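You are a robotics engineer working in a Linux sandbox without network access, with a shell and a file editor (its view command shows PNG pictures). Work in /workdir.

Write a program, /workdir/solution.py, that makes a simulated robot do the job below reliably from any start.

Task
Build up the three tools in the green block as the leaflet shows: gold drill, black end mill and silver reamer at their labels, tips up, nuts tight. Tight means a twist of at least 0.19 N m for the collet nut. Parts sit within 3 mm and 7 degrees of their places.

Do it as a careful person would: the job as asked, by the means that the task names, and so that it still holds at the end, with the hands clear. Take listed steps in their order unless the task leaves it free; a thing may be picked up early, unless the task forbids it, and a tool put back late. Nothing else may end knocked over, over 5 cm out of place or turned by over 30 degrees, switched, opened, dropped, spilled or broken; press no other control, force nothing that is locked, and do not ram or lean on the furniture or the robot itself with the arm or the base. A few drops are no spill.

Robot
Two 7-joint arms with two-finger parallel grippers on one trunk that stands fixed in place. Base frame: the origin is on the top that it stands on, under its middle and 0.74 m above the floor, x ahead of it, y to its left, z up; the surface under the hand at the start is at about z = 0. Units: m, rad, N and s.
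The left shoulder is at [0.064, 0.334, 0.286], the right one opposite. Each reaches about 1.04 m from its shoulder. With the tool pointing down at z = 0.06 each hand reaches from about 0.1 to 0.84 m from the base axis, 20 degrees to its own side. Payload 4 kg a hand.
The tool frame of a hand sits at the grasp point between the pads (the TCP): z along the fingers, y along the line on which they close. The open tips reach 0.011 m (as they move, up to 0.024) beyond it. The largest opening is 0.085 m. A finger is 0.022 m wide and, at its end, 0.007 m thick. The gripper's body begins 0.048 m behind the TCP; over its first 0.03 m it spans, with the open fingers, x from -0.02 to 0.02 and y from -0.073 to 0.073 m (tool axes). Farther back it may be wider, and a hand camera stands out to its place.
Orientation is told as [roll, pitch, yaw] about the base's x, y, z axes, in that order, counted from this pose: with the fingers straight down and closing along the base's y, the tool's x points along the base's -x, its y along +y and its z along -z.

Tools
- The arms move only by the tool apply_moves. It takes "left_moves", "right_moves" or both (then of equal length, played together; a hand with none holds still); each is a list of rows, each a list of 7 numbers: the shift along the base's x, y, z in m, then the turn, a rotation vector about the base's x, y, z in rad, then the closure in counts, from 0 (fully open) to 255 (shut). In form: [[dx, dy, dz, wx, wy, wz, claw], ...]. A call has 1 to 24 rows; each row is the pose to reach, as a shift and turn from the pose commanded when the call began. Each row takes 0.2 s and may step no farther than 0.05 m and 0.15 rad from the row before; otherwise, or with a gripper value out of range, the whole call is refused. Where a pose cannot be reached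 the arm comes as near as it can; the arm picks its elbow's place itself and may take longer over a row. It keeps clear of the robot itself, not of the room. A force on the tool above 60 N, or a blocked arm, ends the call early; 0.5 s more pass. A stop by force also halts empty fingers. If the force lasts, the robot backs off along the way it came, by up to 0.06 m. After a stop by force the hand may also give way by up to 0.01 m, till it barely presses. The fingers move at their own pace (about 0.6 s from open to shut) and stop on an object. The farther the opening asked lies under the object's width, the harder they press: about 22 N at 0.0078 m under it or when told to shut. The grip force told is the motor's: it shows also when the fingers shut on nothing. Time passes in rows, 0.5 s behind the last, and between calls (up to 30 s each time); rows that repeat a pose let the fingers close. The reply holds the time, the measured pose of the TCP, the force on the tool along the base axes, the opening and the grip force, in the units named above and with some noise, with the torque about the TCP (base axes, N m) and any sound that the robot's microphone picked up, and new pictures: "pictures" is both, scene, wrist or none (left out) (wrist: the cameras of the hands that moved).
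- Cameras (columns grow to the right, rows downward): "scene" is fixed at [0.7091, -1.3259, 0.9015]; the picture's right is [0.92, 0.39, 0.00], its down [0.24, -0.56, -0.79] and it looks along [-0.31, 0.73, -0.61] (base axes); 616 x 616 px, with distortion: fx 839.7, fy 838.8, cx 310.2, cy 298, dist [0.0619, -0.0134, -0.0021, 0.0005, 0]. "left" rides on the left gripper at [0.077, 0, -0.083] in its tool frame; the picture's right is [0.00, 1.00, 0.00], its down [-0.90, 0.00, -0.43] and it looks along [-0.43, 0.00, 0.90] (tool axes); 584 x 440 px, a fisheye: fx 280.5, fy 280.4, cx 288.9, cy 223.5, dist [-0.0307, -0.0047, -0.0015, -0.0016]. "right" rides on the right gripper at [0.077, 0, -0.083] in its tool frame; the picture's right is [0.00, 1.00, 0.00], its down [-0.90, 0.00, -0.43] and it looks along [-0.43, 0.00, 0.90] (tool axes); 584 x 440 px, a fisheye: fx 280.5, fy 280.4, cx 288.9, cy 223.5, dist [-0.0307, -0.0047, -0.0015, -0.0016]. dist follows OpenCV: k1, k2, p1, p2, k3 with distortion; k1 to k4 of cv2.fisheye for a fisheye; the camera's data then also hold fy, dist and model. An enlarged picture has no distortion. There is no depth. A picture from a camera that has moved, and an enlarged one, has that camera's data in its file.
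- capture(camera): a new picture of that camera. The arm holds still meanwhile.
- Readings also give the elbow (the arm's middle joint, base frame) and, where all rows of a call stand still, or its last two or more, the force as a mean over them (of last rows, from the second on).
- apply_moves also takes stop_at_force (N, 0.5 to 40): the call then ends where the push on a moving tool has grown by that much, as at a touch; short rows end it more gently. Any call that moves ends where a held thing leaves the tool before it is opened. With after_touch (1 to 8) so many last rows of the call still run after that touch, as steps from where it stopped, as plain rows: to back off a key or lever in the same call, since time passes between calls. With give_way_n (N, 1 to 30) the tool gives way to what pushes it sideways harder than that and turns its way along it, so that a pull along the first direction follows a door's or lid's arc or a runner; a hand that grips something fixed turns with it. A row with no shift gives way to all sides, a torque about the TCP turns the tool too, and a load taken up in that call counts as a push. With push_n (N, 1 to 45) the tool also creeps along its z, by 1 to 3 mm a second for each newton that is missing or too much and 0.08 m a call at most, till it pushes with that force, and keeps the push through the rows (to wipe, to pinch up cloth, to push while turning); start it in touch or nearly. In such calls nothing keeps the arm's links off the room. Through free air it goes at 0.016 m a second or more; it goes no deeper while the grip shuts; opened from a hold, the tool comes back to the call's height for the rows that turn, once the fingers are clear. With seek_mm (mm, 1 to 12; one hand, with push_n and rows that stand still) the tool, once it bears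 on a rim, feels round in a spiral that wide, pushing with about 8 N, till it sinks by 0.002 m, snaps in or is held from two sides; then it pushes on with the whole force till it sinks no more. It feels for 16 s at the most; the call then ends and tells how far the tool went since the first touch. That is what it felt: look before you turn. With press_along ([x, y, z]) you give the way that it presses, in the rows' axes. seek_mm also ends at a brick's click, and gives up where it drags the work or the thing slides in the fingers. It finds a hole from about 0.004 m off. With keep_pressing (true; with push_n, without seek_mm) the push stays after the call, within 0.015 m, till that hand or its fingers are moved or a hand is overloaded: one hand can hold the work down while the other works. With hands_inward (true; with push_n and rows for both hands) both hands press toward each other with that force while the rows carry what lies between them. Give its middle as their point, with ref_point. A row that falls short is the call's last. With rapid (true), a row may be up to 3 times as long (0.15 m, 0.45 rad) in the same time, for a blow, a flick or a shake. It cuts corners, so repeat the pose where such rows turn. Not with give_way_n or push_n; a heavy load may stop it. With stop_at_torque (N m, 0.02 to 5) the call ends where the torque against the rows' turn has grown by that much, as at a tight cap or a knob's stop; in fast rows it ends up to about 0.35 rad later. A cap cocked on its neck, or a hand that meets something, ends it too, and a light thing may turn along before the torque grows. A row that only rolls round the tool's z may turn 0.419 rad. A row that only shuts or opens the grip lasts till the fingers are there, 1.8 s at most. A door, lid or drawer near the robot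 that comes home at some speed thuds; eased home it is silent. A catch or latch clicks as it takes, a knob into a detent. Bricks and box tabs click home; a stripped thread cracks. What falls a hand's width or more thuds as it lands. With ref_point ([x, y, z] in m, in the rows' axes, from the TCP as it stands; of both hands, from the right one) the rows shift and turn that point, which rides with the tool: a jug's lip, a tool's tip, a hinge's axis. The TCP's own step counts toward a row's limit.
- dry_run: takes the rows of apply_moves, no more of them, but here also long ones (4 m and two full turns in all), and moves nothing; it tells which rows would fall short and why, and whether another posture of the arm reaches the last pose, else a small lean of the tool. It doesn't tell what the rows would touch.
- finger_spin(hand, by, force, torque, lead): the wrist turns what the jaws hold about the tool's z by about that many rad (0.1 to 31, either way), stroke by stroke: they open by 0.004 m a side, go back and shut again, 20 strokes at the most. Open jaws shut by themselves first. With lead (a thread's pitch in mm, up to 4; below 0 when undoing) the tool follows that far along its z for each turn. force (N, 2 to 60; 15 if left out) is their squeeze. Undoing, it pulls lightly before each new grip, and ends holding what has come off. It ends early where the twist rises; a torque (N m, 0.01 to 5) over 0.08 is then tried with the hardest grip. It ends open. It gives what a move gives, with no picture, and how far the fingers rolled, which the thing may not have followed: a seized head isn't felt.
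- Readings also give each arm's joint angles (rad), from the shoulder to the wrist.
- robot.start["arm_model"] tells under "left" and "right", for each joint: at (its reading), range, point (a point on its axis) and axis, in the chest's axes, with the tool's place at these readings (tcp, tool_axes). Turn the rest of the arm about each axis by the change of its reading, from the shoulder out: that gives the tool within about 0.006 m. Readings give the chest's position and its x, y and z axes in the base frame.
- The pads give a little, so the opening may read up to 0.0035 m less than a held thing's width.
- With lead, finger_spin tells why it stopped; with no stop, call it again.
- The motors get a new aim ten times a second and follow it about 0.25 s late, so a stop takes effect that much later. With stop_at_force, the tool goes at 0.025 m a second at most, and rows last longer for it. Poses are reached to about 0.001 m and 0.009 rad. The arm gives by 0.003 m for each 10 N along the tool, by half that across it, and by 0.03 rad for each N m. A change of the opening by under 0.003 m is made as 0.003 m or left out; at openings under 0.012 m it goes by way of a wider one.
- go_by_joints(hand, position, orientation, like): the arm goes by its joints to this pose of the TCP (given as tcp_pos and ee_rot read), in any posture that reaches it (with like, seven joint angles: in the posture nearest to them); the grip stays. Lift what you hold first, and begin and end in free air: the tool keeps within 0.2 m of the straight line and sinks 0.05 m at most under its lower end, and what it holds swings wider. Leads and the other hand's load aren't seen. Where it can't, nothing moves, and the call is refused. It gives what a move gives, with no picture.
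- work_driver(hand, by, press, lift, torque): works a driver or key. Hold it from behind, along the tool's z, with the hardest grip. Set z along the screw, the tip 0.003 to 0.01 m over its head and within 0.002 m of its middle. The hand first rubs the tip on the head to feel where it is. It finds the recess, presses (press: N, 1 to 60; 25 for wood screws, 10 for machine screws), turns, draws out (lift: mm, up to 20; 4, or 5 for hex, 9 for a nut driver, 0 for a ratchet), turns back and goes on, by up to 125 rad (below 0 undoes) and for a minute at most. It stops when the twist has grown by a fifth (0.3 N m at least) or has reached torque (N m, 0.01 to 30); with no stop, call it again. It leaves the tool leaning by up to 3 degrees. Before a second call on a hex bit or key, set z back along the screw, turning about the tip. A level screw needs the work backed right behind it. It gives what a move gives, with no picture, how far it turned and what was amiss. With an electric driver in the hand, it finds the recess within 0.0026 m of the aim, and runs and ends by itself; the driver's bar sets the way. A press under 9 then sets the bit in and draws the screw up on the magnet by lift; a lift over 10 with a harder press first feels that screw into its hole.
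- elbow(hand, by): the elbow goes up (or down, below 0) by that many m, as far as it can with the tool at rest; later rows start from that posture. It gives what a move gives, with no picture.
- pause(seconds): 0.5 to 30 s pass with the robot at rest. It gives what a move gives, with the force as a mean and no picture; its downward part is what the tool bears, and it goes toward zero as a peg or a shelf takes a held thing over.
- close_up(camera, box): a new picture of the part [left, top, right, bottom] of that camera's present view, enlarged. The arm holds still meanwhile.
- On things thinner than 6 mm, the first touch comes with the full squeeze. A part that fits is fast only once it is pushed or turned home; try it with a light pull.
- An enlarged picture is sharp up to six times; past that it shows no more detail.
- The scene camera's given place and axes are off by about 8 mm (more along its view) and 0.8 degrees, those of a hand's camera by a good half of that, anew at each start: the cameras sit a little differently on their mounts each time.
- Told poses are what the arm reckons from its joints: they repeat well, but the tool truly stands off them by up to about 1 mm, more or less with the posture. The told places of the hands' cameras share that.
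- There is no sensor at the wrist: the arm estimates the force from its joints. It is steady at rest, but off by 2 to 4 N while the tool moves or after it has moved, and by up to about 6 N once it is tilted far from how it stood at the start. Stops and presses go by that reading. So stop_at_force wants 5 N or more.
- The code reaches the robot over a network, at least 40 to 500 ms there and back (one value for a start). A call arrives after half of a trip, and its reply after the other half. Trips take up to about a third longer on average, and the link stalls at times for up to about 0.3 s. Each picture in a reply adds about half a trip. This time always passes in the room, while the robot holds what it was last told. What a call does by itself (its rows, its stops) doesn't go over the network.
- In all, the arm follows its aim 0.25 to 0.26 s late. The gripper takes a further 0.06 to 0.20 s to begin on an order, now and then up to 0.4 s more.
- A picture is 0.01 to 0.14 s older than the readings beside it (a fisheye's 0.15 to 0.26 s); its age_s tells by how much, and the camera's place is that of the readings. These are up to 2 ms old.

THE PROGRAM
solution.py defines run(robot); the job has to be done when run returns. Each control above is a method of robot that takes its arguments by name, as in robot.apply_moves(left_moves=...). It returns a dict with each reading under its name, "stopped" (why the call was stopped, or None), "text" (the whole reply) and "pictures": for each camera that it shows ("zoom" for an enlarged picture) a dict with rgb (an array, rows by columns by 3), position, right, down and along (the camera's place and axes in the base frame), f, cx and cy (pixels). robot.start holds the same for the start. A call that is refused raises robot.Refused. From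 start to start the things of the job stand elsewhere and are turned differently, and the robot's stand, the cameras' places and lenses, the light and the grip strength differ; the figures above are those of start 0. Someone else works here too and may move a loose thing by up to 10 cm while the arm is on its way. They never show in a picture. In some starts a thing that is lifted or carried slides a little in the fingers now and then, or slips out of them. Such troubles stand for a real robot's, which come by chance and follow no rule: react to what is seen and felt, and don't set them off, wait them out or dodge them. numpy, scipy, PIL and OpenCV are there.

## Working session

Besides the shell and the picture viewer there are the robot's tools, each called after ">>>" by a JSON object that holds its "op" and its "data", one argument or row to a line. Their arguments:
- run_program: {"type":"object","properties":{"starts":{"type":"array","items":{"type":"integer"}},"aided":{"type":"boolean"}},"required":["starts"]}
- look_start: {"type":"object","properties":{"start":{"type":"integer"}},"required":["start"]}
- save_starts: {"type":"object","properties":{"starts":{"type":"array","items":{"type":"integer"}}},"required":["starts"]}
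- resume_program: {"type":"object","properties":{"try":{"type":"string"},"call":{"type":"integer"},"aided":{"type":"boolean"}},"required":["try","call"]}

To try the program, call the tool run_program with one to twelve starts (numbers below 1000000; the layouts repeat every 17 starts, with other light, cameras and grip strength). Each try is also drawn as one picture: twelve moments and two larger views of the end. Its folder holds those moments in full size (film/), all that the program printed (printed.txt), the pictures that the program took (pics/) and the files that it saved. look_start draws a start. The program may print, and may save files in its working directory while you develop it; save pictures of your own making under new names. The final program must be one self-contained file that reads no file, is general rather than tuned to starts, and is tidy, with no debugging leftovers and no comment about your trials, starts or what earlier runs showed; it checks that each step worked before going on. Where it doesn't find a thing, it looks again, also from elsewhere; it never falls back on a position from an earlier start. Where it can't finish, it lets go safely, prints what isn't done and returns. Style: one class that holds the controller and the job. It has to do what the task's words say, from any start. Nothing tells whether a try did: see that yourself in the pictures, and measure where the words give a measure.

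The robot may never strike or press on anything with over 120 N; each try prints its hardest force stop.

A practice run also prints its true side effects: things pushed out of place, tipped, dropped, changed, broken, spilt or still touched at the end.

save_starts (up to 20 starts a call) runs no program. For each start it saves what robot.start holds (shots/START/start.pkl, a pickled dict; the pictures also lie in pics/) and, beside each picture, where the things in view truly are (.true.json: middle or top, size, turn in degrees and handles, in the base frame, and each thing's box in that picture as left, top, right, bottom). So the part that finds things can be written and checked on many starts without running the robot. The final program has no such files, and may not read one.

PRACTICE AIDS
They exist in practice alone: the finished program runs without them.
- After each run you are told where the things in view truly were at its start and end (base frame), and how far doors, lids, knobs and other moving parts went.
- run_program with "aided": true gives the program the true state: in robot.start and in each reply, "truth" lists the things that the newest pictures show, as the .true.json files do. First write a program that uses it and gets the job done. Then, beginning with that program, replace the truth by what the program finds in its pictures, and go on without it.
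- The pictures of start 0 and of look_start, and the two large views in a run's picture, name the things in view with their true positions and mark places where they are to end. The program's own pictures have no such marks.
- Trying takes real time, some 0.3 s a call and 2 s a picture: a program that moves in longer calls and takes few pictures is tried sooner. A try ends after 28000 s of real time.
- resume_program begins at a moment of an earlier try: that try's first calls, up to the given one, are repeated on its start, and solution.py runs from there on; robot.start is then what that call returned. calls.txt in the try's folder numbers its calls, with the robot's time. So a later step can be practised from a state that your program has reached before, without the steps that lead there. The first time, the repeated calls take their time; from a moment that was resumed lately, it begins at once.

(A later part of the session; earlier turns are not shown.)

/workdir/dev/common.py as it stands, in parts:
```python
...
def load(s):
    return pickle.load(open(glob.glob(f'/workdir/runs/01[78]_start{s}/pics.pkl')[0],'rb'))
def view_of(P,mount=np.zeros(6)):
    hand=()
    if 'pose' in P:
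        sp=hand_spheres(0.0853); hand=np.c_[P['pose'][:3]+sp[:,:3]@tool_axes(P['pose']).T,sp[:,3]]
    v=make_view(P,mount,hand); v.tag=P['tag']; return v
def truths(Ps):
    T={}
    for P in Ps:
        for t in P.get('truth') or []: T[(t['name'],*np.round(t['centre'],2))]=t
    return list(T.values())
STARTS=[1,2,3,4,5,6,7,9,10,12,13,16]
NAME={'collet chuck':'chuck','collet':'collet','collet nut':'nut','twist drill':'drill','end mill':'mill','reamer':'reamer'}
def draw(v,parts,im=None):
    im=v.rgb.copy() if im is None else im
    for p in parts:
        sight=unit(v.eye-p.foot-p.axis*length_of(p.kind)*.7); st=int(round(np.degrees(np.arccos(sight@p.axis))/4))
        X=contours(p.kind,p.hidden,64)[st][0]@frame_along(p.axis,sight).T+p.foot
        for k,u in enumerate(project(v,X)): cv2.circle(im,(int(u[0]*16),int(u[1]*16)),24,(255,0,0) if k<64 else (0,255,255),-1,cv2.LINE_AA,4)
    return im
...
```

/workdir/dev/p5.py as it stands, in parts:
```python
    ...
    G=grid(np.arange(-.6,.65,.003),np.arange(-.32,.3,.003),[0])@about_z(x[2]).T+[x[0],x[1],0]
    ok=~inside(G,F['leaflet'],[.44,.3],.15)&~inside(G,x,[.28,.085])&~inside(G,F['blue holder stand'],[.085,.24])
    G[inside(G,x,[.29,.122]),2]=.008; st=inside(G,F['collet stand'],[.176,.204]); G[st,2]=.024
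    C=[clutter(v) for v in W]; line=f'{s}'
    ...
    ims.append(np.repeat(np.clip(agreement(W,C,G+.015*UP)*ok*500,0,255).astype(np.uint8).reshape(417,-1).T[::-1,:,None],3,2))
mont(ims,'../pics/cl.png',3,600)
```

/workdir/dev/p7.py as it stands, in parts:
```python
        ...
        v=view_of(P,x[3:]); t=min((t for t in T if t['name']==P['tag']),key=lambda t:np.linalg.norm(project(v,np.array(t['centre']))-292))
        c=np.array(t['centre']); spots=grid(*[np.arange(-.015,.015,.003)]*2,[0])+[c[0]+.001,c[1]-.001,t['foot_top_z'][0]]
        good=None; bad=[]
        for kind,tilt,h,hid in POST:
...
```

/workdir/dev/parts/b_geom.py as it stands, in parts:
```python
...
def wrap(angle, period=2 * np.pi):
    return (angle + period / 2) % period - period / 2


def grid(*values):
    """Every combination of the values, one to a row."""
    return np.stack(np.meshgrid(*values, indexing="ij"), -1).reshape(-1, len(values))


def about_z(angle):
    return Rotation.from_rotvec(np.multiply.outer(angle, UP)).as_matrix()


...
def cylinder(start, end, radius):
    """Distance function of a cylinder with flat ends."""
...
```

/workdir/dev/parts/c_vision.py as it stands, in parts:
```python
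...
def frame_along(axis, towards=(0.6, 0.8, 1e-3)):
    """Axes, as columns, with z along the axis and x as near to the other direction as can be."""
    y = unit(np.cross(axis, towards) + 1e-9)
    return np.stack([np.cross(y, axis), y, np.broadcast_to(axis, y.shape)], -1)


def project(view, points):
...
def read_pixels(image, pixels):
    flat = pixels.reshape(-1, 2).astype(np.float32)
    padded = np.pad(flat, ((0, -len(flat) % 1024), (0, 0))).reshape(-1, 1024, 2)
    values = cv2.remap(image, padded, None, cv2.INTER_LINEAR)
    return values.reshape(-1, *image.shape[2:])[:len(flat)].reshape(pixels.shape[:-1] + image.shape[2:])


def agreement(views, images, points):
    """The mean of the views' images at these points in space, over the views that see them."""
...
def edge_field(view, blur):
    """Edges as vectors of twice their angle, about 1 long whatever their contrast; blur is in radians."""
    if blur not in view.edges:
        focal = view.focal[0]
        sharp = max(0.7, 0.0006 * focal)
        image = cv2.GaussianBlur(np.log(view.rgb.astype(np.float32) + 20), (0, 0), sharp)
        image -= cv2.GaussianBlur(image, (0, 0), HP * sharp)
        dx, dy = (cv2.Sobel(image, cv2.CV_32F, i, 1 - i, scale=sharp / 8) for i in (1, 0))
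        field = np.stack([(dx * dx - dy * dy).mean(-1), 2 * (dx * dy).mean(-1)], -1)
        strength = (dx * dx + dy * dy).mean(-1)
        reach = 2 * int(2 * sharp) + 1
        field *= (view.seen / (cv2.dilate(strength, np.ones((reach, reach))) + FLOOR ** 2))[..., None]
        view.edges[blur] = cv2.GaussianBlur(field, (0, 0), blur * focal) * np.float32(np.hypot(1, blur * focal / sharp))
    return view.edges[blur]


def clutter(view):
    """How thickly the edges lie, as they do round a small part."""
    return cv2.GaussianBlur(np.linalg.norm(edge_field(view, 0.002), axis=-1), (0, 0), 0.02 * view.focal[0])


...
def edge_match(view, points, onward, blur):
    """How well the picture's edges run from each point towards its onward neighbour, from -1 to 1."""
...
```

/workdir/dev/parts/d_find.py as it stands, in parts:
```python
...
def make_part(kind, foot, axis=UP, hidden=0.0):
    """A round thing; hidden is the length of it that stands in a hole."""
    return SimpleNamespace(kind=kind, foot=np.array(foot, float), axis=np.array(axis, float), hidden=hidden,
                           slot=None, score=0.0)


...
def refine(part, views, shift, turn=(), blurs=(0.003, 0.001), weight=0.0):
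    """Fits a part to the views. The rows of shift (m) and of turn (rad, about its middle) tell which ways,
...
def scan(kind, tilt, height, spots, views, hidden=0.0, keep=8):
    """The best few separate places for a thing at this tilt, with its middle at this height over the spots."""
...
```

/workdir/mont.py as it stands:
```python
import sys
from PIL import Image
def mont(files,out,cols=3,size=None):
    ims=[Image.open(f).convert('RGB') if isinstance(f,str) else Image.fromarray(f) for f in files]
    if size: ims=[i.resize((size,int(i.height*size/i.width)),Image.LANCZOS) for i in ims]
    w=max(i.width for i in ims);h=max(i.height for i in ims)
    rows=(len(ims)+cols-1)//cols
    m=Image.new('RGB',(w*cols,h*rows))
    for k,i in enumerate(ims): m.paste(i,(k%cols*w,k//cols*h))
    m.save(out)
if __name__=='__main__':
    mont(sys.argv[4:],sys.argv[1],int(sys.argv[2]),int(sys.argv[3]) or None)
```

View /workdir/pics/cu.png

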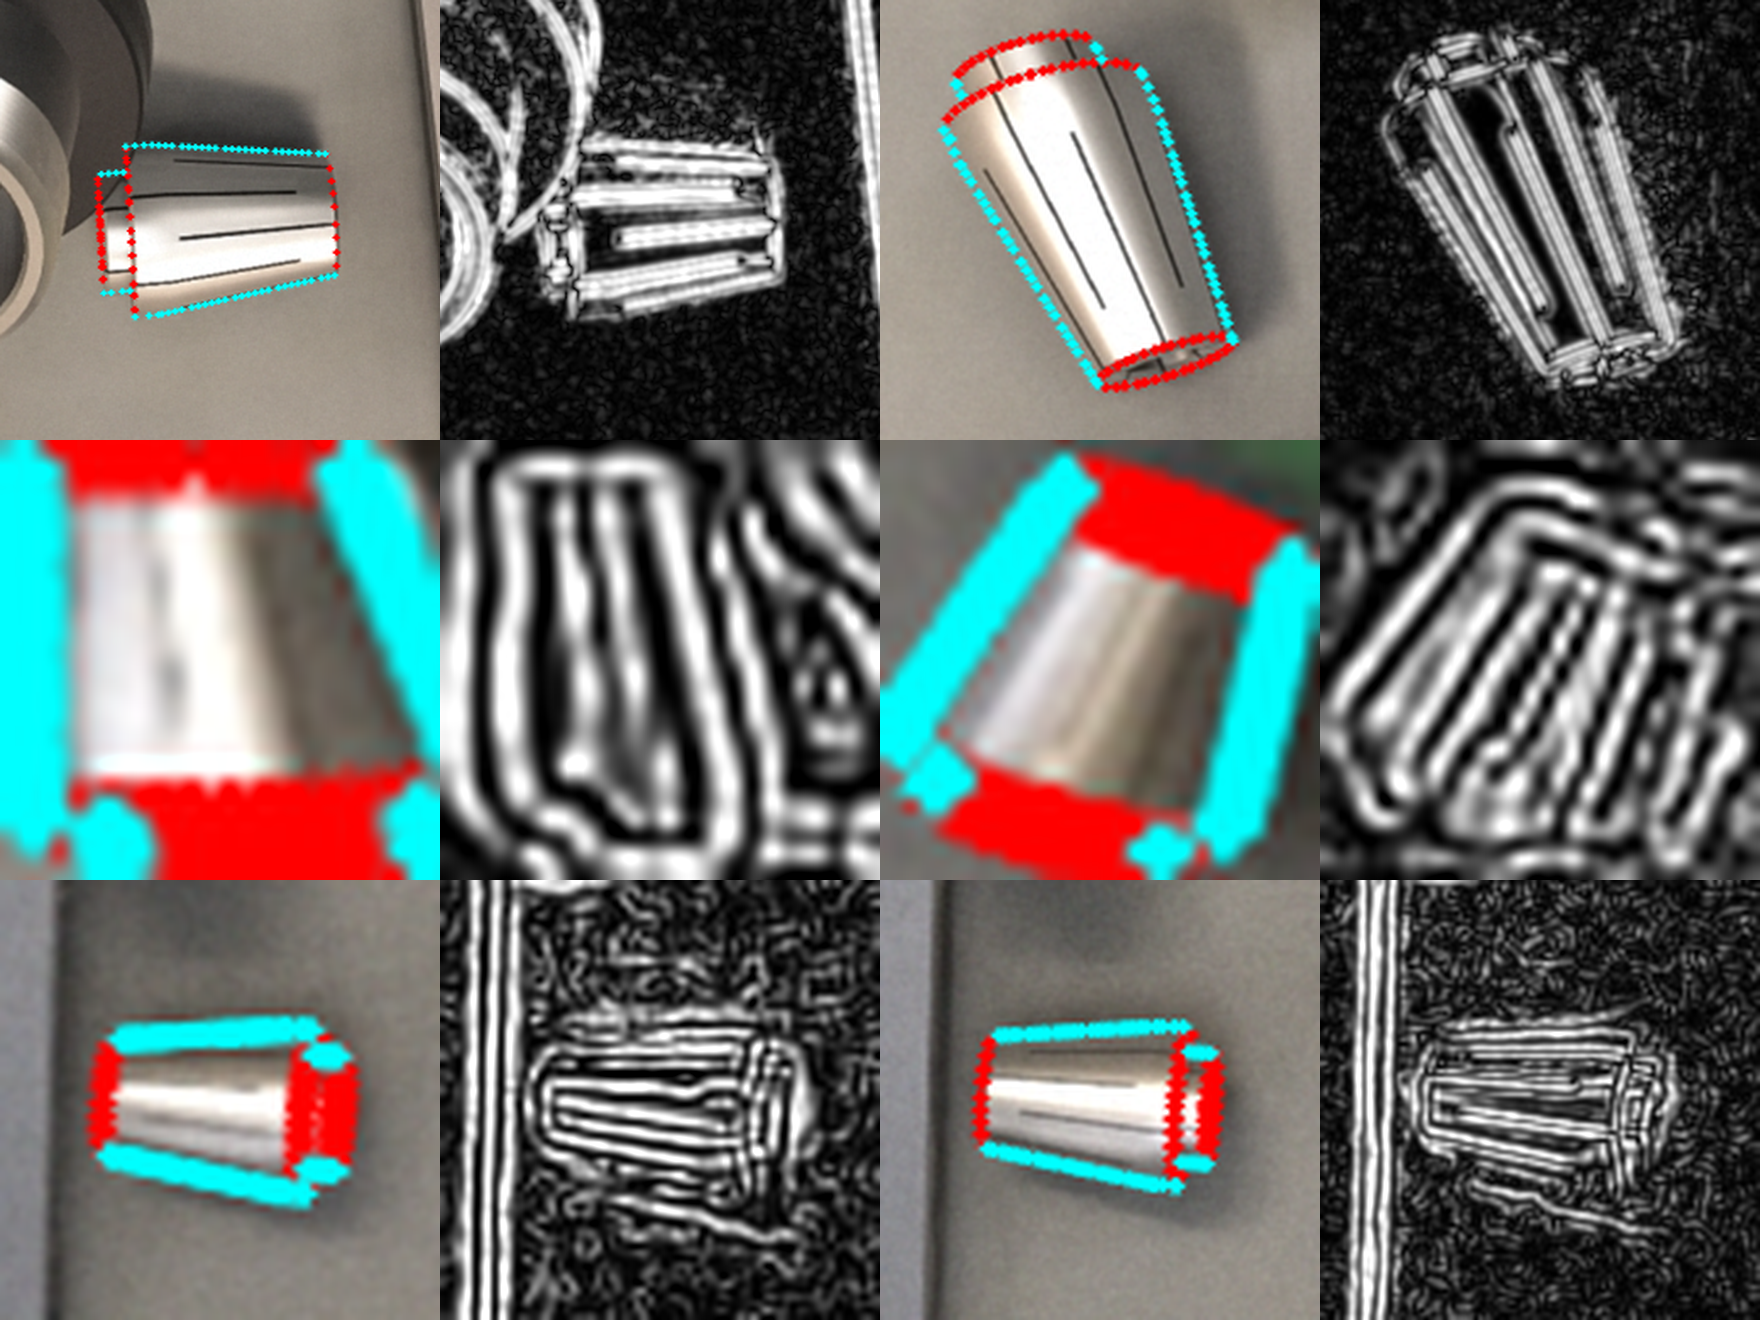

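```bash
cd /workdir/dev; sed -i "s/t\['foot_top_z'\]\[0\]\]/t['foot_top_z'][0]*(t['tilt']==0)]/; s/good=None; bad=\[\]/good=None; bad=[(0,0)]/" p7.py
(HP=3 python p7.py 2 3 4 5 6 7 9 10 12 13; HP=3 python p6.py) > o1.txt & (HP=5 FLOOR=0.012 python p7.py 2 3 4 5 6 7 9 10 12 13;  HP=5 FLOOR=0.012 python p6.py) >o2.txt; wait; cat o1.txt; echo; cat o2.txt
```

```text
2 let 51(1.6)/20 let 41(1.5)/23 let 55(1.4)/21 let 58(1.4)/20 let 49(2.1)/25 uck 45(2.5)/9 uck NONE/10 let 34(1.3)/18 uck 58(1.8)/35 uck 43(2.4)/19 uck 52(2.2)/22 uck 52(2.2)/17  2.2
3 uck 51(1.9)/13 uck 46(0.3)/26 uck 57(0.5)/24 let 39(1.5)/18 uck 58(0.3)/21 let 47(0.7)/22 uck 42(0.3)/17 let 41(0.9)/21 uck 59(0.9)/20 let 59(1.9)/30 let 61(1.8)/24 let 53(1.3)/31  2.0
4 let 40(1.4)/26 let 14(1.7)/15 let 40(1.1)/24 uck90 50(0.9)/23 let 45(1.5)/25 uck 59(1.3)/19 let 48(1.3)/22 uck90 51(1.3)/31 uck 45(1.2)/19 let 55(1.4)/25 uck 44(1.4)/13 uck 53(0.4)/18  1.9
5 uck 45(1.3)/20 let 45(1.2)/23 let 44(0.9)/21 uck 51(0.9)/18 let82 50(0.9)/30 uck 59(1.1)/24 let 56(0.4)/31 uck 46(2.0)/16 let 29(0.2)/14 let82 38(0.8)/13 uck 42(0.2)/25 uck 49(1.0)/31  2.0
6 let 45(1.8)/28 let 46(1.1)/17 let 42(2.1)/21 let 47(1.7)/25 let 61(0.8)/20 uck 47(1.0)/15 let 53(1.2)/28 uck 60(0.8)/24 uck 47(1.2)/17 uck 52(1.0)/20 uck NONE/12 uck 72(1.2)/21  2.0
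7 uck 40(0.2)/17 uck 48(0.5)/16 uck 55(0.6)/13 uck 47(0.5)/16 uck 58(0.6)/18 let 45(0.8)/25 let 45(0.7)/24 let 41(0.8)/37 let 46(0.6)/22 let 49(0.4)/21  1.7
9 let 59(1.6)/22 let 42(1.2)/19 let 60(1.1)/21 let 38(1.8)/20 uck 44(1.5)/14 uck73 50(1.2)/36 let 55(1.3)/33 uck 57(1.5)/27 uck73 47(2.4)/27 uck73 52(1.9)/25 uck73 49(1.4)/30  1.8
10 let 45(0.9)/24 let 50(0.4)/25 let 61(1.1)/27 uck 29(0.9)/12 let 54(0.6)/31 let 48(1.2)/18 uck 60(0.8)/23 uck 64(1.7)/19 uck73 48(1.4)/29 let 34(0.1)/14 uck 40(0.5)/22 uck73 49(1.2)/32  1.9
12 let 48(0.6)/25 let 53(0.6)/20 uck 48(1.0)/13 let 50(0.4)/17 uck NONE/0 let 55(0.6)/27 uck 63(0.4)/19 uck 58(1.2)/20 let 41(1.1)/13 uck 55(0.6)/17 uck 47(0.5)/17 let 46(0.4)/21  1.8
13 let 41(0.8)/19 let 63(0.8)/24 uck 51(1.4)/17 let NONE/10 let 42(0.7)/17 uck 48(1.0)/21 uck 64(1.1)/24 let 54(0.4)/21 uck 39(0.5)/18 uck NONE/7 uck 57(1.4)/28  1.7
1 chuck0 n=3 44* 43* 41* 26* 26~ 13~ | collet0 n=3 49* 44* 43* 24~ 22~ 21~ | nut0 n=3 52* 46* 46* 20~ 18~ 18~ | drill0 n=3 37* 28* 16* 14~ 14 9 |3.2
2 chuck0 n=3 45* 37* 33* 32* 13~ 12~ | collet0 n=3 45* 44* 40* 19 18~ 18~ | nut0 n=3 45* 41* 30* 22~ 20~ 19~ | drill0 n=3 30* 17* 16* 16* 12~ 7~ |2.2
3 chuck0 n=3 44* 44* 40* 24~ 23~ 20 | collet0 n=3 51 48* 45* 42 38 37 | nut0 n=3 56* 48~ 46* 43* 32~ 24~ | drill0 n=3 44* 36* 34* 24~ 21~ 19~ |2.5
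4 chuck0 n=2 46* 43* 25~ 15~ 12~ 10~ | collet0 n=3 45* 35* 30* 26~ 24~ 20~ | nut0 n=3 51* 50* 49* 20~ 19 18~ | drill0 n=3 28* 27* 25* 12 12 11~ | chuck73 n=0 20~ 17~ 15~ 14 14~ 13~ | chuck90 n=1 30* 22~ 13~ 13~ 12~ 12~ | collet82 n=0 26 25~ 23~ 23 22 20~ |11.0
5 chuck0 n=3 47* 42* 42* 24~ 13~ 11~ | collet0 n=2 45* 41* 20~ 19~ 17~ 17 | nut0 n=3 46* 45* 39* 19~ 17 17 | drill0 n=3 37* 29* 17~ 15~ 12* 11~ | chuck73 n=0 16~ 14~ 13 13~ 12~ 12~ | chuck90 n=0 14~ 13~ 13~ 12 11~ 11~ | collet82 n=1 24~ 24~ 23~ 20~ 19 17~ |9.7
6 chuck0 n=3 44* 41* 34* 17~ 14~ 13~ | collet0 n=3 45* 40* 40* 18 18~ 17~ | nut0 n=3 50* 44* 34* 20~ 20~ 18 | drill0 n=3 34* 25* 16* 15* 11~ 11~ |2.7
7 chuck0 n=3 39* 36* 31* 14~ 13~ 10~ | collet0 n=3 36* 35* 32~ 31~ 27~ 25~ | nut0 n=3 45* 43* 39* 29* 29~ 19~ | drill0 n=3 46* 41* 25* 18~ 18* 15~ |2.3
9 chuck0 n=1 42* 13~ 12~ 11~ 11~ 9~ | collet0 n=3 45* 44* 25* 23~ 18~ 17~ | nut0 n=3 50* 49* 46* 19~ 17 16~ | drill0 n=3 35* 25* 24* 23~ 11~ 11~ | chuck73 n=2 35* 34* 19~ 16~ 15~ 14~ | chuck90 n=0 19~ 18~ 13~ 13~ 13~ 12~ | collet82 n=0 26~ 26 25~ 23~ 22~ 21 |10.9
10 chuck0 n=2 45* 44* 38* 26~ 14~ 13~ | collet0 n=3 43* 41* 35* 22~ 18 18~ | nut0 n=3 53* 50* 49* 21~ 20 19~ | drill0 n=3 37* 29* 27* 14~ 11~ 10~ | chuck73 n=1 30* 17 16~ 16~ 16~ 13~ | chuck90 n=0 16~ 14~ 14 14~ 13~ 13~ | collet82 n=0 25 24~ 23~ 22~ 22~ 20~ |10.4
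12 chuck0 n=3 46* 40* 40* 40* 20~ 13~ | collet0 n=3 44* 40* 38* 26~ 25~ 23~ | nut0 n=3 45* 43* 40* 40* 25 23 | drill0 n=3 38* 23* 23~ 16~ 15~ 14~ |2.6
13 chuck0 n=3 48* 43* 41* 21~ 20~ 16~ | collet0 n=3 36* 34 32 31* 29 25~ | nut0 n=3 54 52* 50* 46* 35~ 28 | drill0 n=3 34* 29~ 21* 21~ 20* 16~ |2.6
16 chuck0 n=3 47* 38* 36* 14~ 12~ 10~ | collet0 n=2 45* 43* 26~ 22~ 21 20~ | nut0 n=3 50* 49* 44* 19~ 18~ 17 | drill0 n=3 43* 31* 28* 14~ 12~ 11~ | chuck73 n=0 18~ 17~ 16~ 15~ 15~ 13~ | chuck90 n=0 15~ 13~ 13~ 13~ 12~ 12~ | collet82 n=1 24~ 24~ 22~ 21~ 20~ 20 |11.1

2 let 57(1.6)/23 let 47(1.4)/24 let 57(1.5)/22 let 58(1.7)/20 let 58(2.1)/31 uck 48(2.3)/12 uck NONE/11 let 40(1.3)/18 uck 61(1.7)/37 uck 45(2.3)/21 uck 56(2.3)/18 uck 57(2.2)/20  2.3
3 uck 52(2.0)/17 uck 50(0.3)/28 uck 61(0.4)/28 let 43(1.2)/20 uck 59(0.2)/18 let 51(0.6)/24 uck 46(1.8)/13 let 46(0.8)/23 uck 65(0.9)/22 let 65(1.9)/32 let 67(1.8)/29 let 58(1.3)/33  2.2
4 let 43(1.4)/28 let 14(1.6)/14 let 46(1.2)/26 uck90 50(0.9)/29 let 52(1.6)/26 uck 62(1.4)/20 let 53(1.4)/23 uck90 51(1.3)/33 uck 46(1.3)/19 let 62(1.6)/30 uck 47(1.4)/20 uck 56(0.4)/21  2.0
5 uck 52(1.4)/26 let 50(1.1)/24 let 52(0.9)/23 uck 54(0.9)/22 let82 NONE/40 uck 61(1.1)/30 let 58(0.5)/32 uck 46(0.9)/18 let 35(0.2)/13 let82 38(0.8)/14 uck 45(0.3)/24 uck 55(1.0)/34  2.2
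6 let 50(1.8)/30 let 52(0.8)/24 let 46(2.1)/25 let 51(1.8)/27 let 65(0.8)/22 uck 49(0.8)/15 let 58(1.3)/28 uck 62(0.9)/29 uck 48(1.0)/19 uck 55(0.6)/20 uck NONE/19 uck 74(1.2)/24  2.1
7 uck 43(0.4)/18 uck 50(0.6)/18 uck 59(0.8)/15 uck 51(0.6)/20 uck 61(0.5)/23 let 48(0.8)/26 let 50(0.7)/27 let 49(0.9)/37 let 51(0.6)/24 let 51(0.4)/23  1.7
9 let 60(1.6)/24 let 47(1.4)/20 let 58(1.0)/22 let 41(1.8)/21 uck 47(1.6)/12 uck73 51(1.3)/37 let 58(1.3)/35 uck 60(1.4)/32 uck73 48(2.4)/33 uck73 56(1.8)/27 uck73 51(1.4)/33  1.8
10 let 52(0.8)/25 let 55(0.5)/27 let 65(1.1)/32 uck 31(0.9)/14 let 61(0.5)/29 let 52(1.2)/25 uck 64(0.9)/29 uck 71(1.7)/20 uck73 50(1.4)/32 let 42(0.1)/16 uck 43(0.9)/24 uck73 53(1.2)/33  2.0
12 let 51(0.6)/27 let 58(0.6)/22 uck 52(1.1)/18 let 55(0.4)/24 uck NONE/0 let 61(0.6)/31 uck 66(0.5)/20 uck 60(1.2)/30 let 45(1.1)/15 uck 57(0.7)/17 uck 51(0.4)/19 let 48(0.3)/20  1.8
13 let 47(0.8)/18 let 66(0.7)/28 uck 60(1.4)/19 let NONE/11 let 48(0.7)/18 uck 52(1.0)/19 uck 69(1.3)/26 let 59(0.4)/23 uck 43(0.5)/21 uck NONE/9 uck 63(1.5)/35  1.7
1 chuck0 n=3 48* 45* 43* 26~ 13~ 13~ | collet0 n=3 51* 46* 46* 22~ 22~ 20~ | nut0 n=3 57* 52* 51* 39~ 20~ 19~ | drill0 n=3 43* 30* 17* 15~ 14~ 10 |3.0
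2 chuck0 n=3 48* 40* 36* 20* 14~ 13~ | collet0 n=3 48* 46* 40* 20 19~ 18~ | nut0 n=3 47* 44* 33* 22~ 21~ 20~ | drill0 n=3 35* 20* 18* 18* 13~ 10~ |2.8
3 chuck0 n=3 49* 46* 42* 27~ 25~ 24 | collet0 n=3 53* 52* 51 44 37 36 | nut0 n=3 59* 50* 50* 36~ 25 23 | drill0 n=3 48* 44* 44* 31~ 26~ 22~ |2.6
4 chuck0 n=2 50* 48* 46* 26~ 15~ 13~ | collet0 n=3 46* 36* 31* 26~ 26~ 21~ | nut0 n=3 57* 55* 55* 24 20~ 19~ | drill0 n=3 30* 26* 25* 15~ 15 15~ | chuck73 n=0 21~ 19~ 17 17~ 16~ 15 | chuck90 n=1 30* 25~ 15~ 14 13~ 13~ | collet82 n=0 27 25~ 25 25 23 22~ |10.3
5 chuck0 n=3 51* 47* 45* 19~ 12~ 10~ | collet0 n=2 48* 41* 20~ 20~ 19~ 13~ | nut0 n=3 53* 52* 44* 23~ 20 16 | drill0 n=3 41* 33* 17* 16~ 16~ 11~ | chuck73 n=0 17 16 14~ 14 14~ 14~ | chuck90 n=0 15~ 13~ 13~ 13~ 11~ 10~ | collet82 n=1 27~ 27~ 24~ 23~ 22 20* |8.9
6 chuck0 n=3 49* 42* 37* 14~ 14~ 13~ | collet0 n=3 45* 41* 40* 18~ 18~ 18~ | nut0 n=3 52* 47* 39* 22~ 21 21 | drill0 n=3 39* 27* 21* 19* 13~ 11~ |2.5
7 chuck0 n=3 43* 39* 33* 17~ 15~ 12~ | collet0 n=3 39* 34~ 34* 33~ 27~ 26~ | nut0 n=3 50* 47* 42* 34* 31~ 19~ | drill0 n=3 51* 44* 27* 20~ 17* 17~ |2.6
9 chuck0 n=1 44* 26~ 14~ 13~ 12~ 12~ | collet0 n=3 47* 43* 25* 22~ 19~ 18~ | nut0 n=3 55* 55* 51* 21~ 17~ 16 | drill0 n=3 39* 28* 26* 12~ 11~ 9~ | chuck73 n=2 37* 36* 21~ 17~ 16 14~ | chuck90 n=0 18~ 18~ 16~ 15~ 14~ 12 | collet82 n=0 29~ 27~ 26 22 21 21 |10.5
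10 chuck0 n=2 47* 41* 25~ 15~ 14~ 10~ | collet0 n=3 46* 44* 38* 23~ 19 18~ | nut0 n=3 58* 57* 54* 23 20~ 20~ | drill0 n=3 41* 33* 27* 15~ 14~ 14 | chuck73 n=1 34* 20 17~ 17~ 16 16 | chuck90 n=0 17~ 16~ 15 14~ 13 13~ | collet82 n=0 28~ 26~ 24~ 22 21~ 20 |9.6
12 chuck0 n=3 50* 42* 42* 25* 24~ 14~ | collet0 n=3 45* 40* 39* 27~ 26~ 21~ | nut0 n=3 48* 43* 43* 39* 26 25 | drill0 n=3 44* 25~ 24* 17~ 16~ 12~ |2.9
13 chuck0 n=3 52* 47* 44* 22~ 17~ 13~ | collet0 n=3 35 35* 35 31 30* 29* | nut0 n=3 59* 56* 54 52* 34~ 29~ | drill0 n=3 31* 29~ 22* 20~ 20~ 19~ |2.9
16 chuck0 n=3 50* 41* 40* 15~ 13~ 10~ | collet0 n=2 44* 44* 30~ 23~ 23~ 20 | nut0 n=3 58* 56* 52* 41* 23~ 21~ | drill0 n=3 47* 39* 28* 16~ 16~ 14~ | chuck73 n=0 18~ 18~ 17~ 16~ 15~ 15~ | chuck90 n=0 17~ 15~ 15~ 14~ 14~ 14~ | collet82 n=1 25~ 24 24~ 23~ 22~ 22~ |10.5
```

```bash
cd /workdir/dev; sed -i 's/HP \* sharp/4 * sharp/; s/FLOOR \*\* 2/0.011 ** 2/' parts/c_vision.py; cat > p10.py <<'E'
from common import *
cal=pickle.load(open('cal.pkl','rb')); fix=pickle.load(open('fix.pkl','rb')); ims=[]
def agree2(views,images,pts):
    vals=[]
    for v,im in zip(views,images):
        u=project(v,pts); vals.append(np.where(read_pixels(v.seen,u)>.99,read_pixels(im,u),np.nan))
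    vals=np.sort(np.array(vals),0); n=np.isfinite(vals).sum(0)
    return np.where(n>=2,np.nan_to_num(vals[:3]).sum(0)/3,0)
for s in STARTS:
    Ps=load(s); x=cal[s]; W=[view_of(P,x[3:]) for P in Ps if P['tag']=='wide']; T=truths(Ps); F=fix[s]
    def slab(p,sz,off=0): return box(np.array([p[0],p[1],sz[2]/2])+about_z(p[2])@[0,off,0],about_z(p[2]),sz)
    sh=np.array([.06,.33*np.sign(x[1]),0])
    O=[slab(F['leaflet'],[.44,.3,.2],.15),slab(x,[.29,.122,.008]),slab(x,[.268,.072,.07]),slab(F['blue holder stand'],[.076,.23,.056]),slab(F['collet stand'],[.176,.204,.05]),cylinder(sh,sh+.3*UP,.055),cylinder([0,0,0],[0,0,.3],.1)]
    G=grid(np.arange(-.55,.6,.003),np.arange(-.27,.27,.003),[0.015])@about_z(x[2]).T+[x[0],x[1],0]
    C=[clutter(v) for v in W]; line=f'{s}'
    E=[agree2(W,C,G),agreement(W,C,G)]
    free=np.min([d(G) for d in O],0)>.01
    P=[t for t in T if t['name'] in('collet','collet chuck')]
    for t in P:
        if t['name']=='collet chuck' and t['tilt']==0: continue
        ok=free.copy()
        for o in P:
            if o is not t: ok&=np.linalg.norm((G-o['centre'])[:,:2],axis=1)>(.022 if o['name']=='collet' else .033 if o['tilt']==0 else .06)
        line+=f" | {t['name'][-3:]}{t['tilt'] or ''}"
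        for e in E:
            e=e*ok
            for k in range(20):
                i=e.argmax(); d=np.linalg.norm((G[i]-t['centre'])[:2])
                if d<(.025 if t['name']=='collet' else .05): break
                e[np.linalg.norm(G-G[i],axis=1)<.03]=0
            line+=f" {k}({e[i]:.2f},{d*1e3:.0f})"
    print(line)
    ims.append(np.repeat(np.clip(E[0]*free*600,0,255).astype(np.uint8).reshape(384,-1).T[::-1,:,None],3,2))
mont(ims,'../pics/cl.png',3,600)
E
python p10.py
```

```text
1 | let 12(0.38,4) 8(0.42,1) | let 16(0.36,5) 11(0.40,3) | let 7(0.39,6) 3(0.43,3)
2 | let 3(0.38,1) 8(0.41,3) | let 2(0.41,3) 6(0.41,3) | let 2(0.39,3) 5(0.42,3)
3 | let 2(0.41,5) 19(0.00,635) | let 3(0.40,4) 13(0.44,6) | let 1(0.43,1) 13(0.45,1)
4 | uck90 0(0.49,7) 0(0.52,10) | let 3(0.39,1) 7(0.39,1) | let 19(0.00,275) 19(0.00,237) | let 4(0.39,3) 3(0.41,3)
5 | let 8(0.37,11) 6(0.42,7) | let82 1(0.44,5) 3(0.46,2) | let 19(0.00,266) 19(0.00,347)
6 | let 19(0.00,521) 19(0.38,11) | let 4(0.39,4) 6(0.40,7) | let 19(0.00,880) 19(0.00,579)
7 | let 3(0.42,8) 10(0.42,8) | let 3(0.42,6) 6(0.44,6) | let 6(0.39,7) 15(0.42,3)
9 | let 19(0.00,440) 19(0.00,144) | uck73 0(0.49,23) 0(0.50,19) | let 5(0.38,2) 8(0.41,2) | uck73 0(0.42,18) 0(0.50,18) | let 17(0.34,13) 10(0.39,13)
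10 | let 0(0.42,5) 2(0.44,9) | uck73 0(0.46,15) 2(0.47,19) | let 9(0.37,2) 6(0.41,3) | let 18(0.34,1) 19(0.36,3)
12 | let 3(0.41,11) 3(0.43,8) | let 3(0.41,9) 3(0.43,5) | let 11(0.38,7) 11(0.40,5)
13 | let 12(0.38,1) 19(0.00,97) | let 13(0.38,7) 19(0.00,255) | let 9(0.41,4) 19(0.00,58)
16 | let 19(0.00,409) 19(0.00,206) | let 19(0.00,143) 19(0.00,368) | let82 2(0.44,1) 1(0.47,3)
```

View /workdir/pics/cl.png

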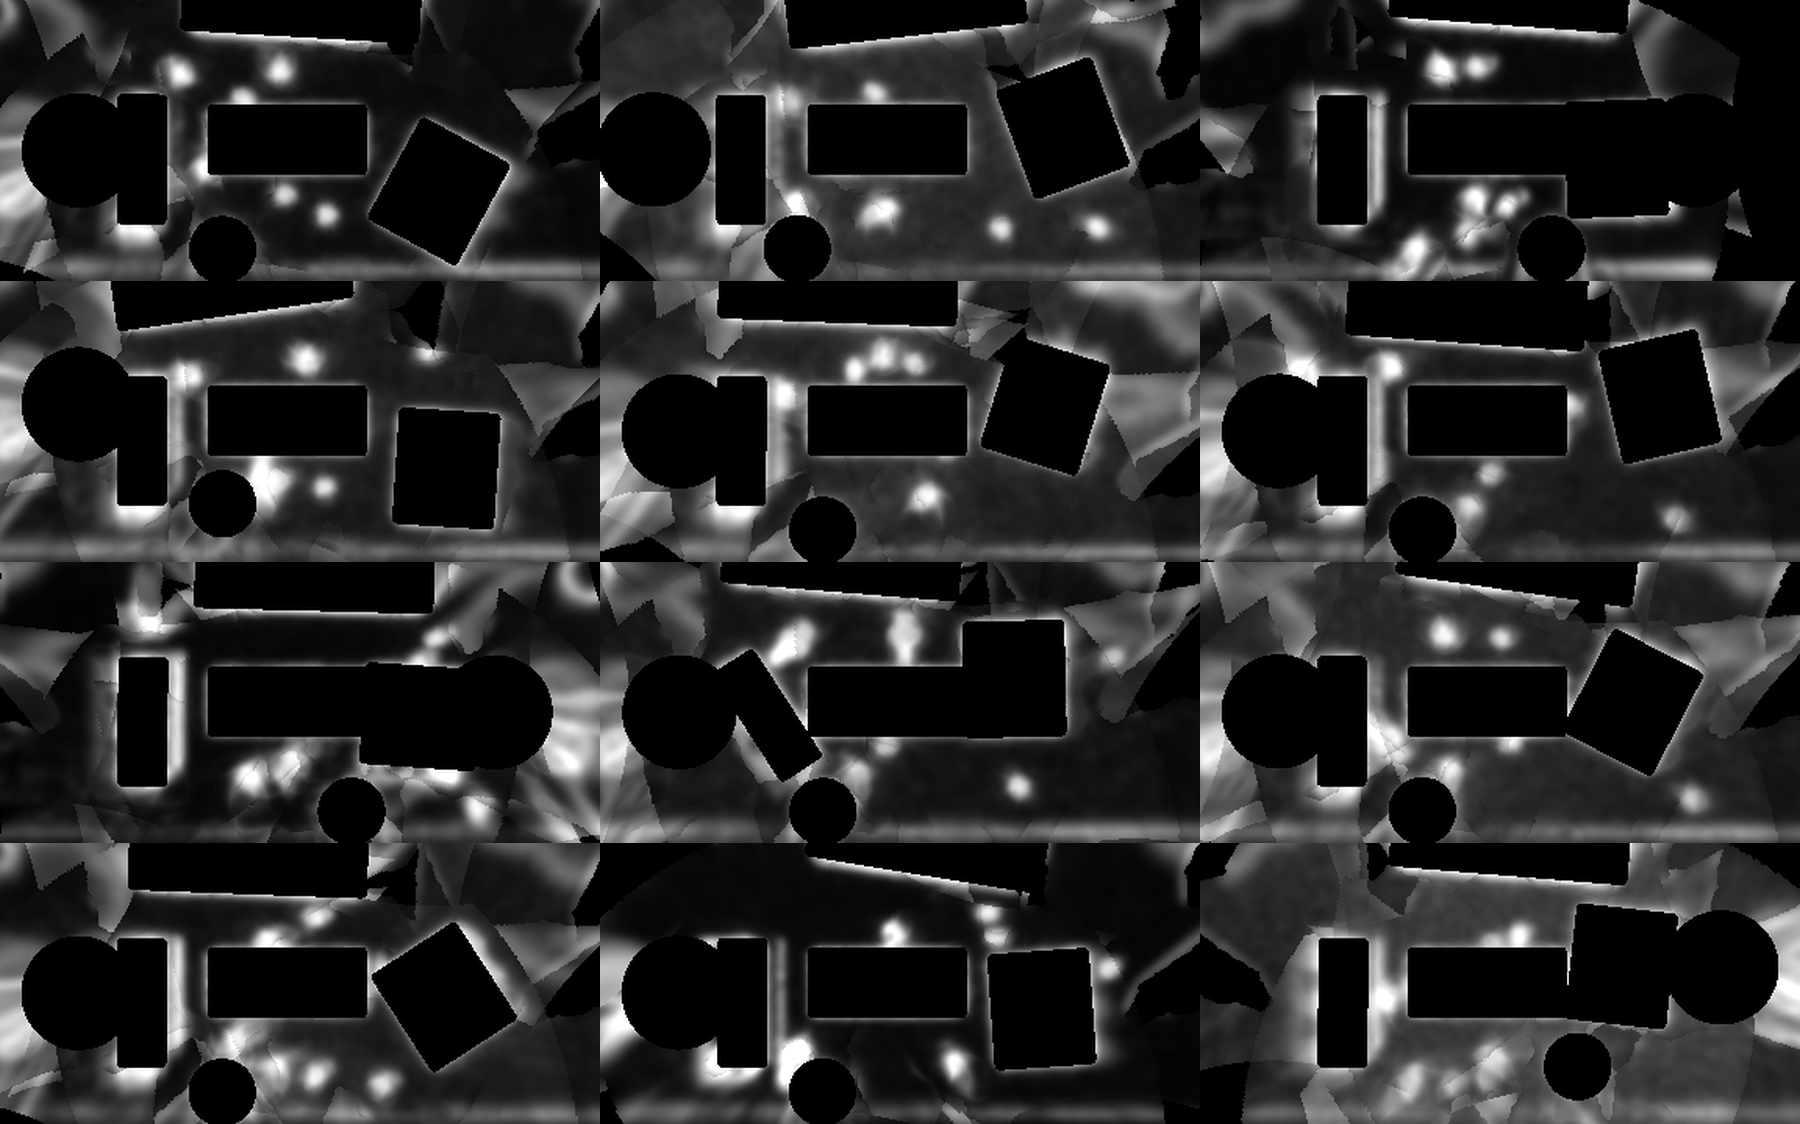

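```bash
cd /workdir/dev; cat >> parts/d_find.py <<'E'


def find_slots(chuck, views):
    """The direction in which the two slots of a chuck's flange lie."""
    notch = np.array([(0.0213, -0.00875), (0.0163, -0.00875), (0.0163, 0.00875), (0.0213, 0.00875)])
    lines = [([*a, z], [*b, z]) for a, b in zip(notch, notch[1:]) for z in (0.048, 0.064)]
    lines += [([*corner, 0.048], [*corner, 0.064]) for corner in notch]
    gaps = [([0.0228, -0.006, z], [0.0228, 0.006, z]) for z in (0.048, 0.064)]
    steps = np.array([np.linspace(*line, 10) for line in lines + gaps]).transpose(1, 0, 2)
    frames = frame_along(chuck.axis) @ about_z(np.radians(np.arange(360)))
    points = chuck.foot + steps[:, None] @ frames.transpose(0, 2, 1)
    weights = np.r_[np.ones(len(lines)), -np.ones(len(gaps))]
    score = sum(edge_match(view, points[:-1], points[1:], 0.002).mean(0) @ weights for view in views)
    chuck.dbg = score.reshape(2, 180).sum(0)
    return frames[score.reshape(2, 180).sum(0).argmax(), :, 0]
E
cat > p11.py <<'E'
from common import *
cal=pickle.load(open('cal.pkl','rb')); ims=[]
for s in [2,3,4,5,6,7,9,10,12,13]:
    Ps=load(s); x=cal[s]; T=truths(Ps); line=f'{s} '
    for P in Ps:
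        if P['tag']!='collet chuck': continue
        v=view_of(P,x[3:]); t=min((t for t in T if t['name']==P['tag']),key=lambda t:np.linalg.norm(project(v,np.array(t['centre']))-292))
        c=np.array(t['centre']); spots=grid(*[np.arange(-.009,.009,.003)]*2,[0])+[c[0],c[1],0]
        L=scan('chuck',np.radians(t['tilt']),c[2],spots,[v],0,1)
        if not L: continue
        p=refine(L[0],[v],0.001*np.eye(3)[:2],[0.03*UP]*(t['tilt']>0),(0.001,))
        if p.score<.3: continue
        d=find_slots(p,[v]); sc=p.dbg; i=sc.argmax(); sec=sc[np.abs(wrap(np.arange(180)-i,180))>10].max()
        if t['tilt']==0: line+=f" {wrap(np.degrees(np.arctan2(d[1],d[0]))-t['yaw'],180):.0f}({sc.max():.1f}/{sec:.1f})"
        else:
            line+=f" L({sc.max():.1f}/{sec:.1f})"; im=v.rgb.copy()
            for sg in(-1,1):
                y=np.cross(p.axis,d); X=np.array([p.foot+p.axis*z+sg*d*.0213+y*w for z,w in((.048,-.00875),(.064,-.00875),(.064,.00875),(.048,.00875))]); cv2.polylines(im,[project(v,X).astype(np.int32)],True,(255,0,0))
            ims.append(im)
    print(line)
mont(ims,'../pics/cu.png',4,440)
ims=[]
for s in [2,3,4,7,9,13]:
    Ps=load(s); x=cal[s]; T=truths(Ps)
    for n in('twist drill','end mill','reamer'):
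        for P in Ps:
            if P['tag']==n:
                v=view_of(P,x[3:]); t=[t for t in T if t['name']==n][0]; c=np.array(t['centre']); p=refine(make_part(NAME[n],[c[0],c[1],.006],UP,.018),[v],.002*np.eye(3)[:2])
                u=project(v,c+.01*UP).astype(int); ims.append(np.pad(draw(v,[p]),((200,200),(200,200),(0,0)))[u[1]+60:u[1]+340,u[0]+60:u[0]+340]); print(s,n,round(p.score,2),(p.foot-c)[:2],end=' | ')
    print()
mont(ims,'../pics/cu2.png',6,320)
E
python p11.py
```

```text
2  1(5.9/4.6) -1(3.7/1.2) 2(5.0/1.5) -1(7.0/2.5) 1(3.2/2.0)
3  21(0.2/-0.8) -1(4.2/2.7) -4(2.9/1.3) -1(3.7/0.0) 3(1.0/-0.3) 1(3.1/1.0)
4  L(4.6/4.4) 2(6.6/2.3) L(5.1/2.3) 0(5.5/-0.4) -1(5.2/1.2) 15(4.4/4.2)
5  -1(4.5/3.1) 1(2.4/0.9) 3(6.9/1.5) 1(3.6/2.8) 1(4.0/1.2) -3(6.1/2.4)
6  -3(1.7/-0.6) -3(7.0/2.1) -2(5.3/3.7) -3(5.6/3.6) -4(3.7/2.5)
7  -4(3.0/0.9) -1(3.2/1.3) -3(2.6/1.9) 0(4.4/2.1) -3(3.4/1.2)
9  -1(4.2/1.1) L(5.7/3.2) -1(5.2/2.2) L(4.9/3.1) L(4.2/3.9) L(5.3/1.9)
10  3(2.0/1.8) 0(3.9/1.4) 1(6.8/1.0) L(4.8/1.9) 2(3.4/0.3) L(6.5/6.4)
12  -2(6.9/4.8) -1(8.3/3.1) -2(4.7/2.6) 1(6.7/3.0) 0(5.8/1.7)
13  0(4.8/0.9) 0(4.3/1.2) -2(5.2/1.9) 2(6.3/1.1) -2(4.6/1.7)
2 twist drill 0.54 [-0.0017 -0.0007] | 2 end mill 0.34 [-0.0015  0.0015] | 2 reamer 0.26 [-0.001  -0.0004] | 
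3 twist drill 0.34 [0.0009 0.0005] | 3 end mill 0.22 [ 0.0003 -0.0002] | 3 reamer 0.28 [-0.0004 -0.0001] | 
4 twist drill 0.27 [ 0.0002 -0.    ] | 4 end mill 0.44 [-0.0016  0.0007] | 4 reamer 0.27 [-0.0013  0.0005] | 
7 twist drill 0.35 [0.0013 0.0015] | 7 end mill 0.26 [ 0.0001 -0.0006] | 7 reamer 0.33 [0.0017 0.0004] | 
9 twist drill 0.29 [0.0003 0.0006] | 9 end mill 0.09 [-0.0009  0.0021] | 9 reamer 0.31 [0.     0.0012] | 
13 twist drill 0.29 [ 0.0018 -0.0019] | 13 end mill 0.43 [-0.0012  0.0005] | 13 reamer 0.36 [-0.0007  0.0018] | 
```

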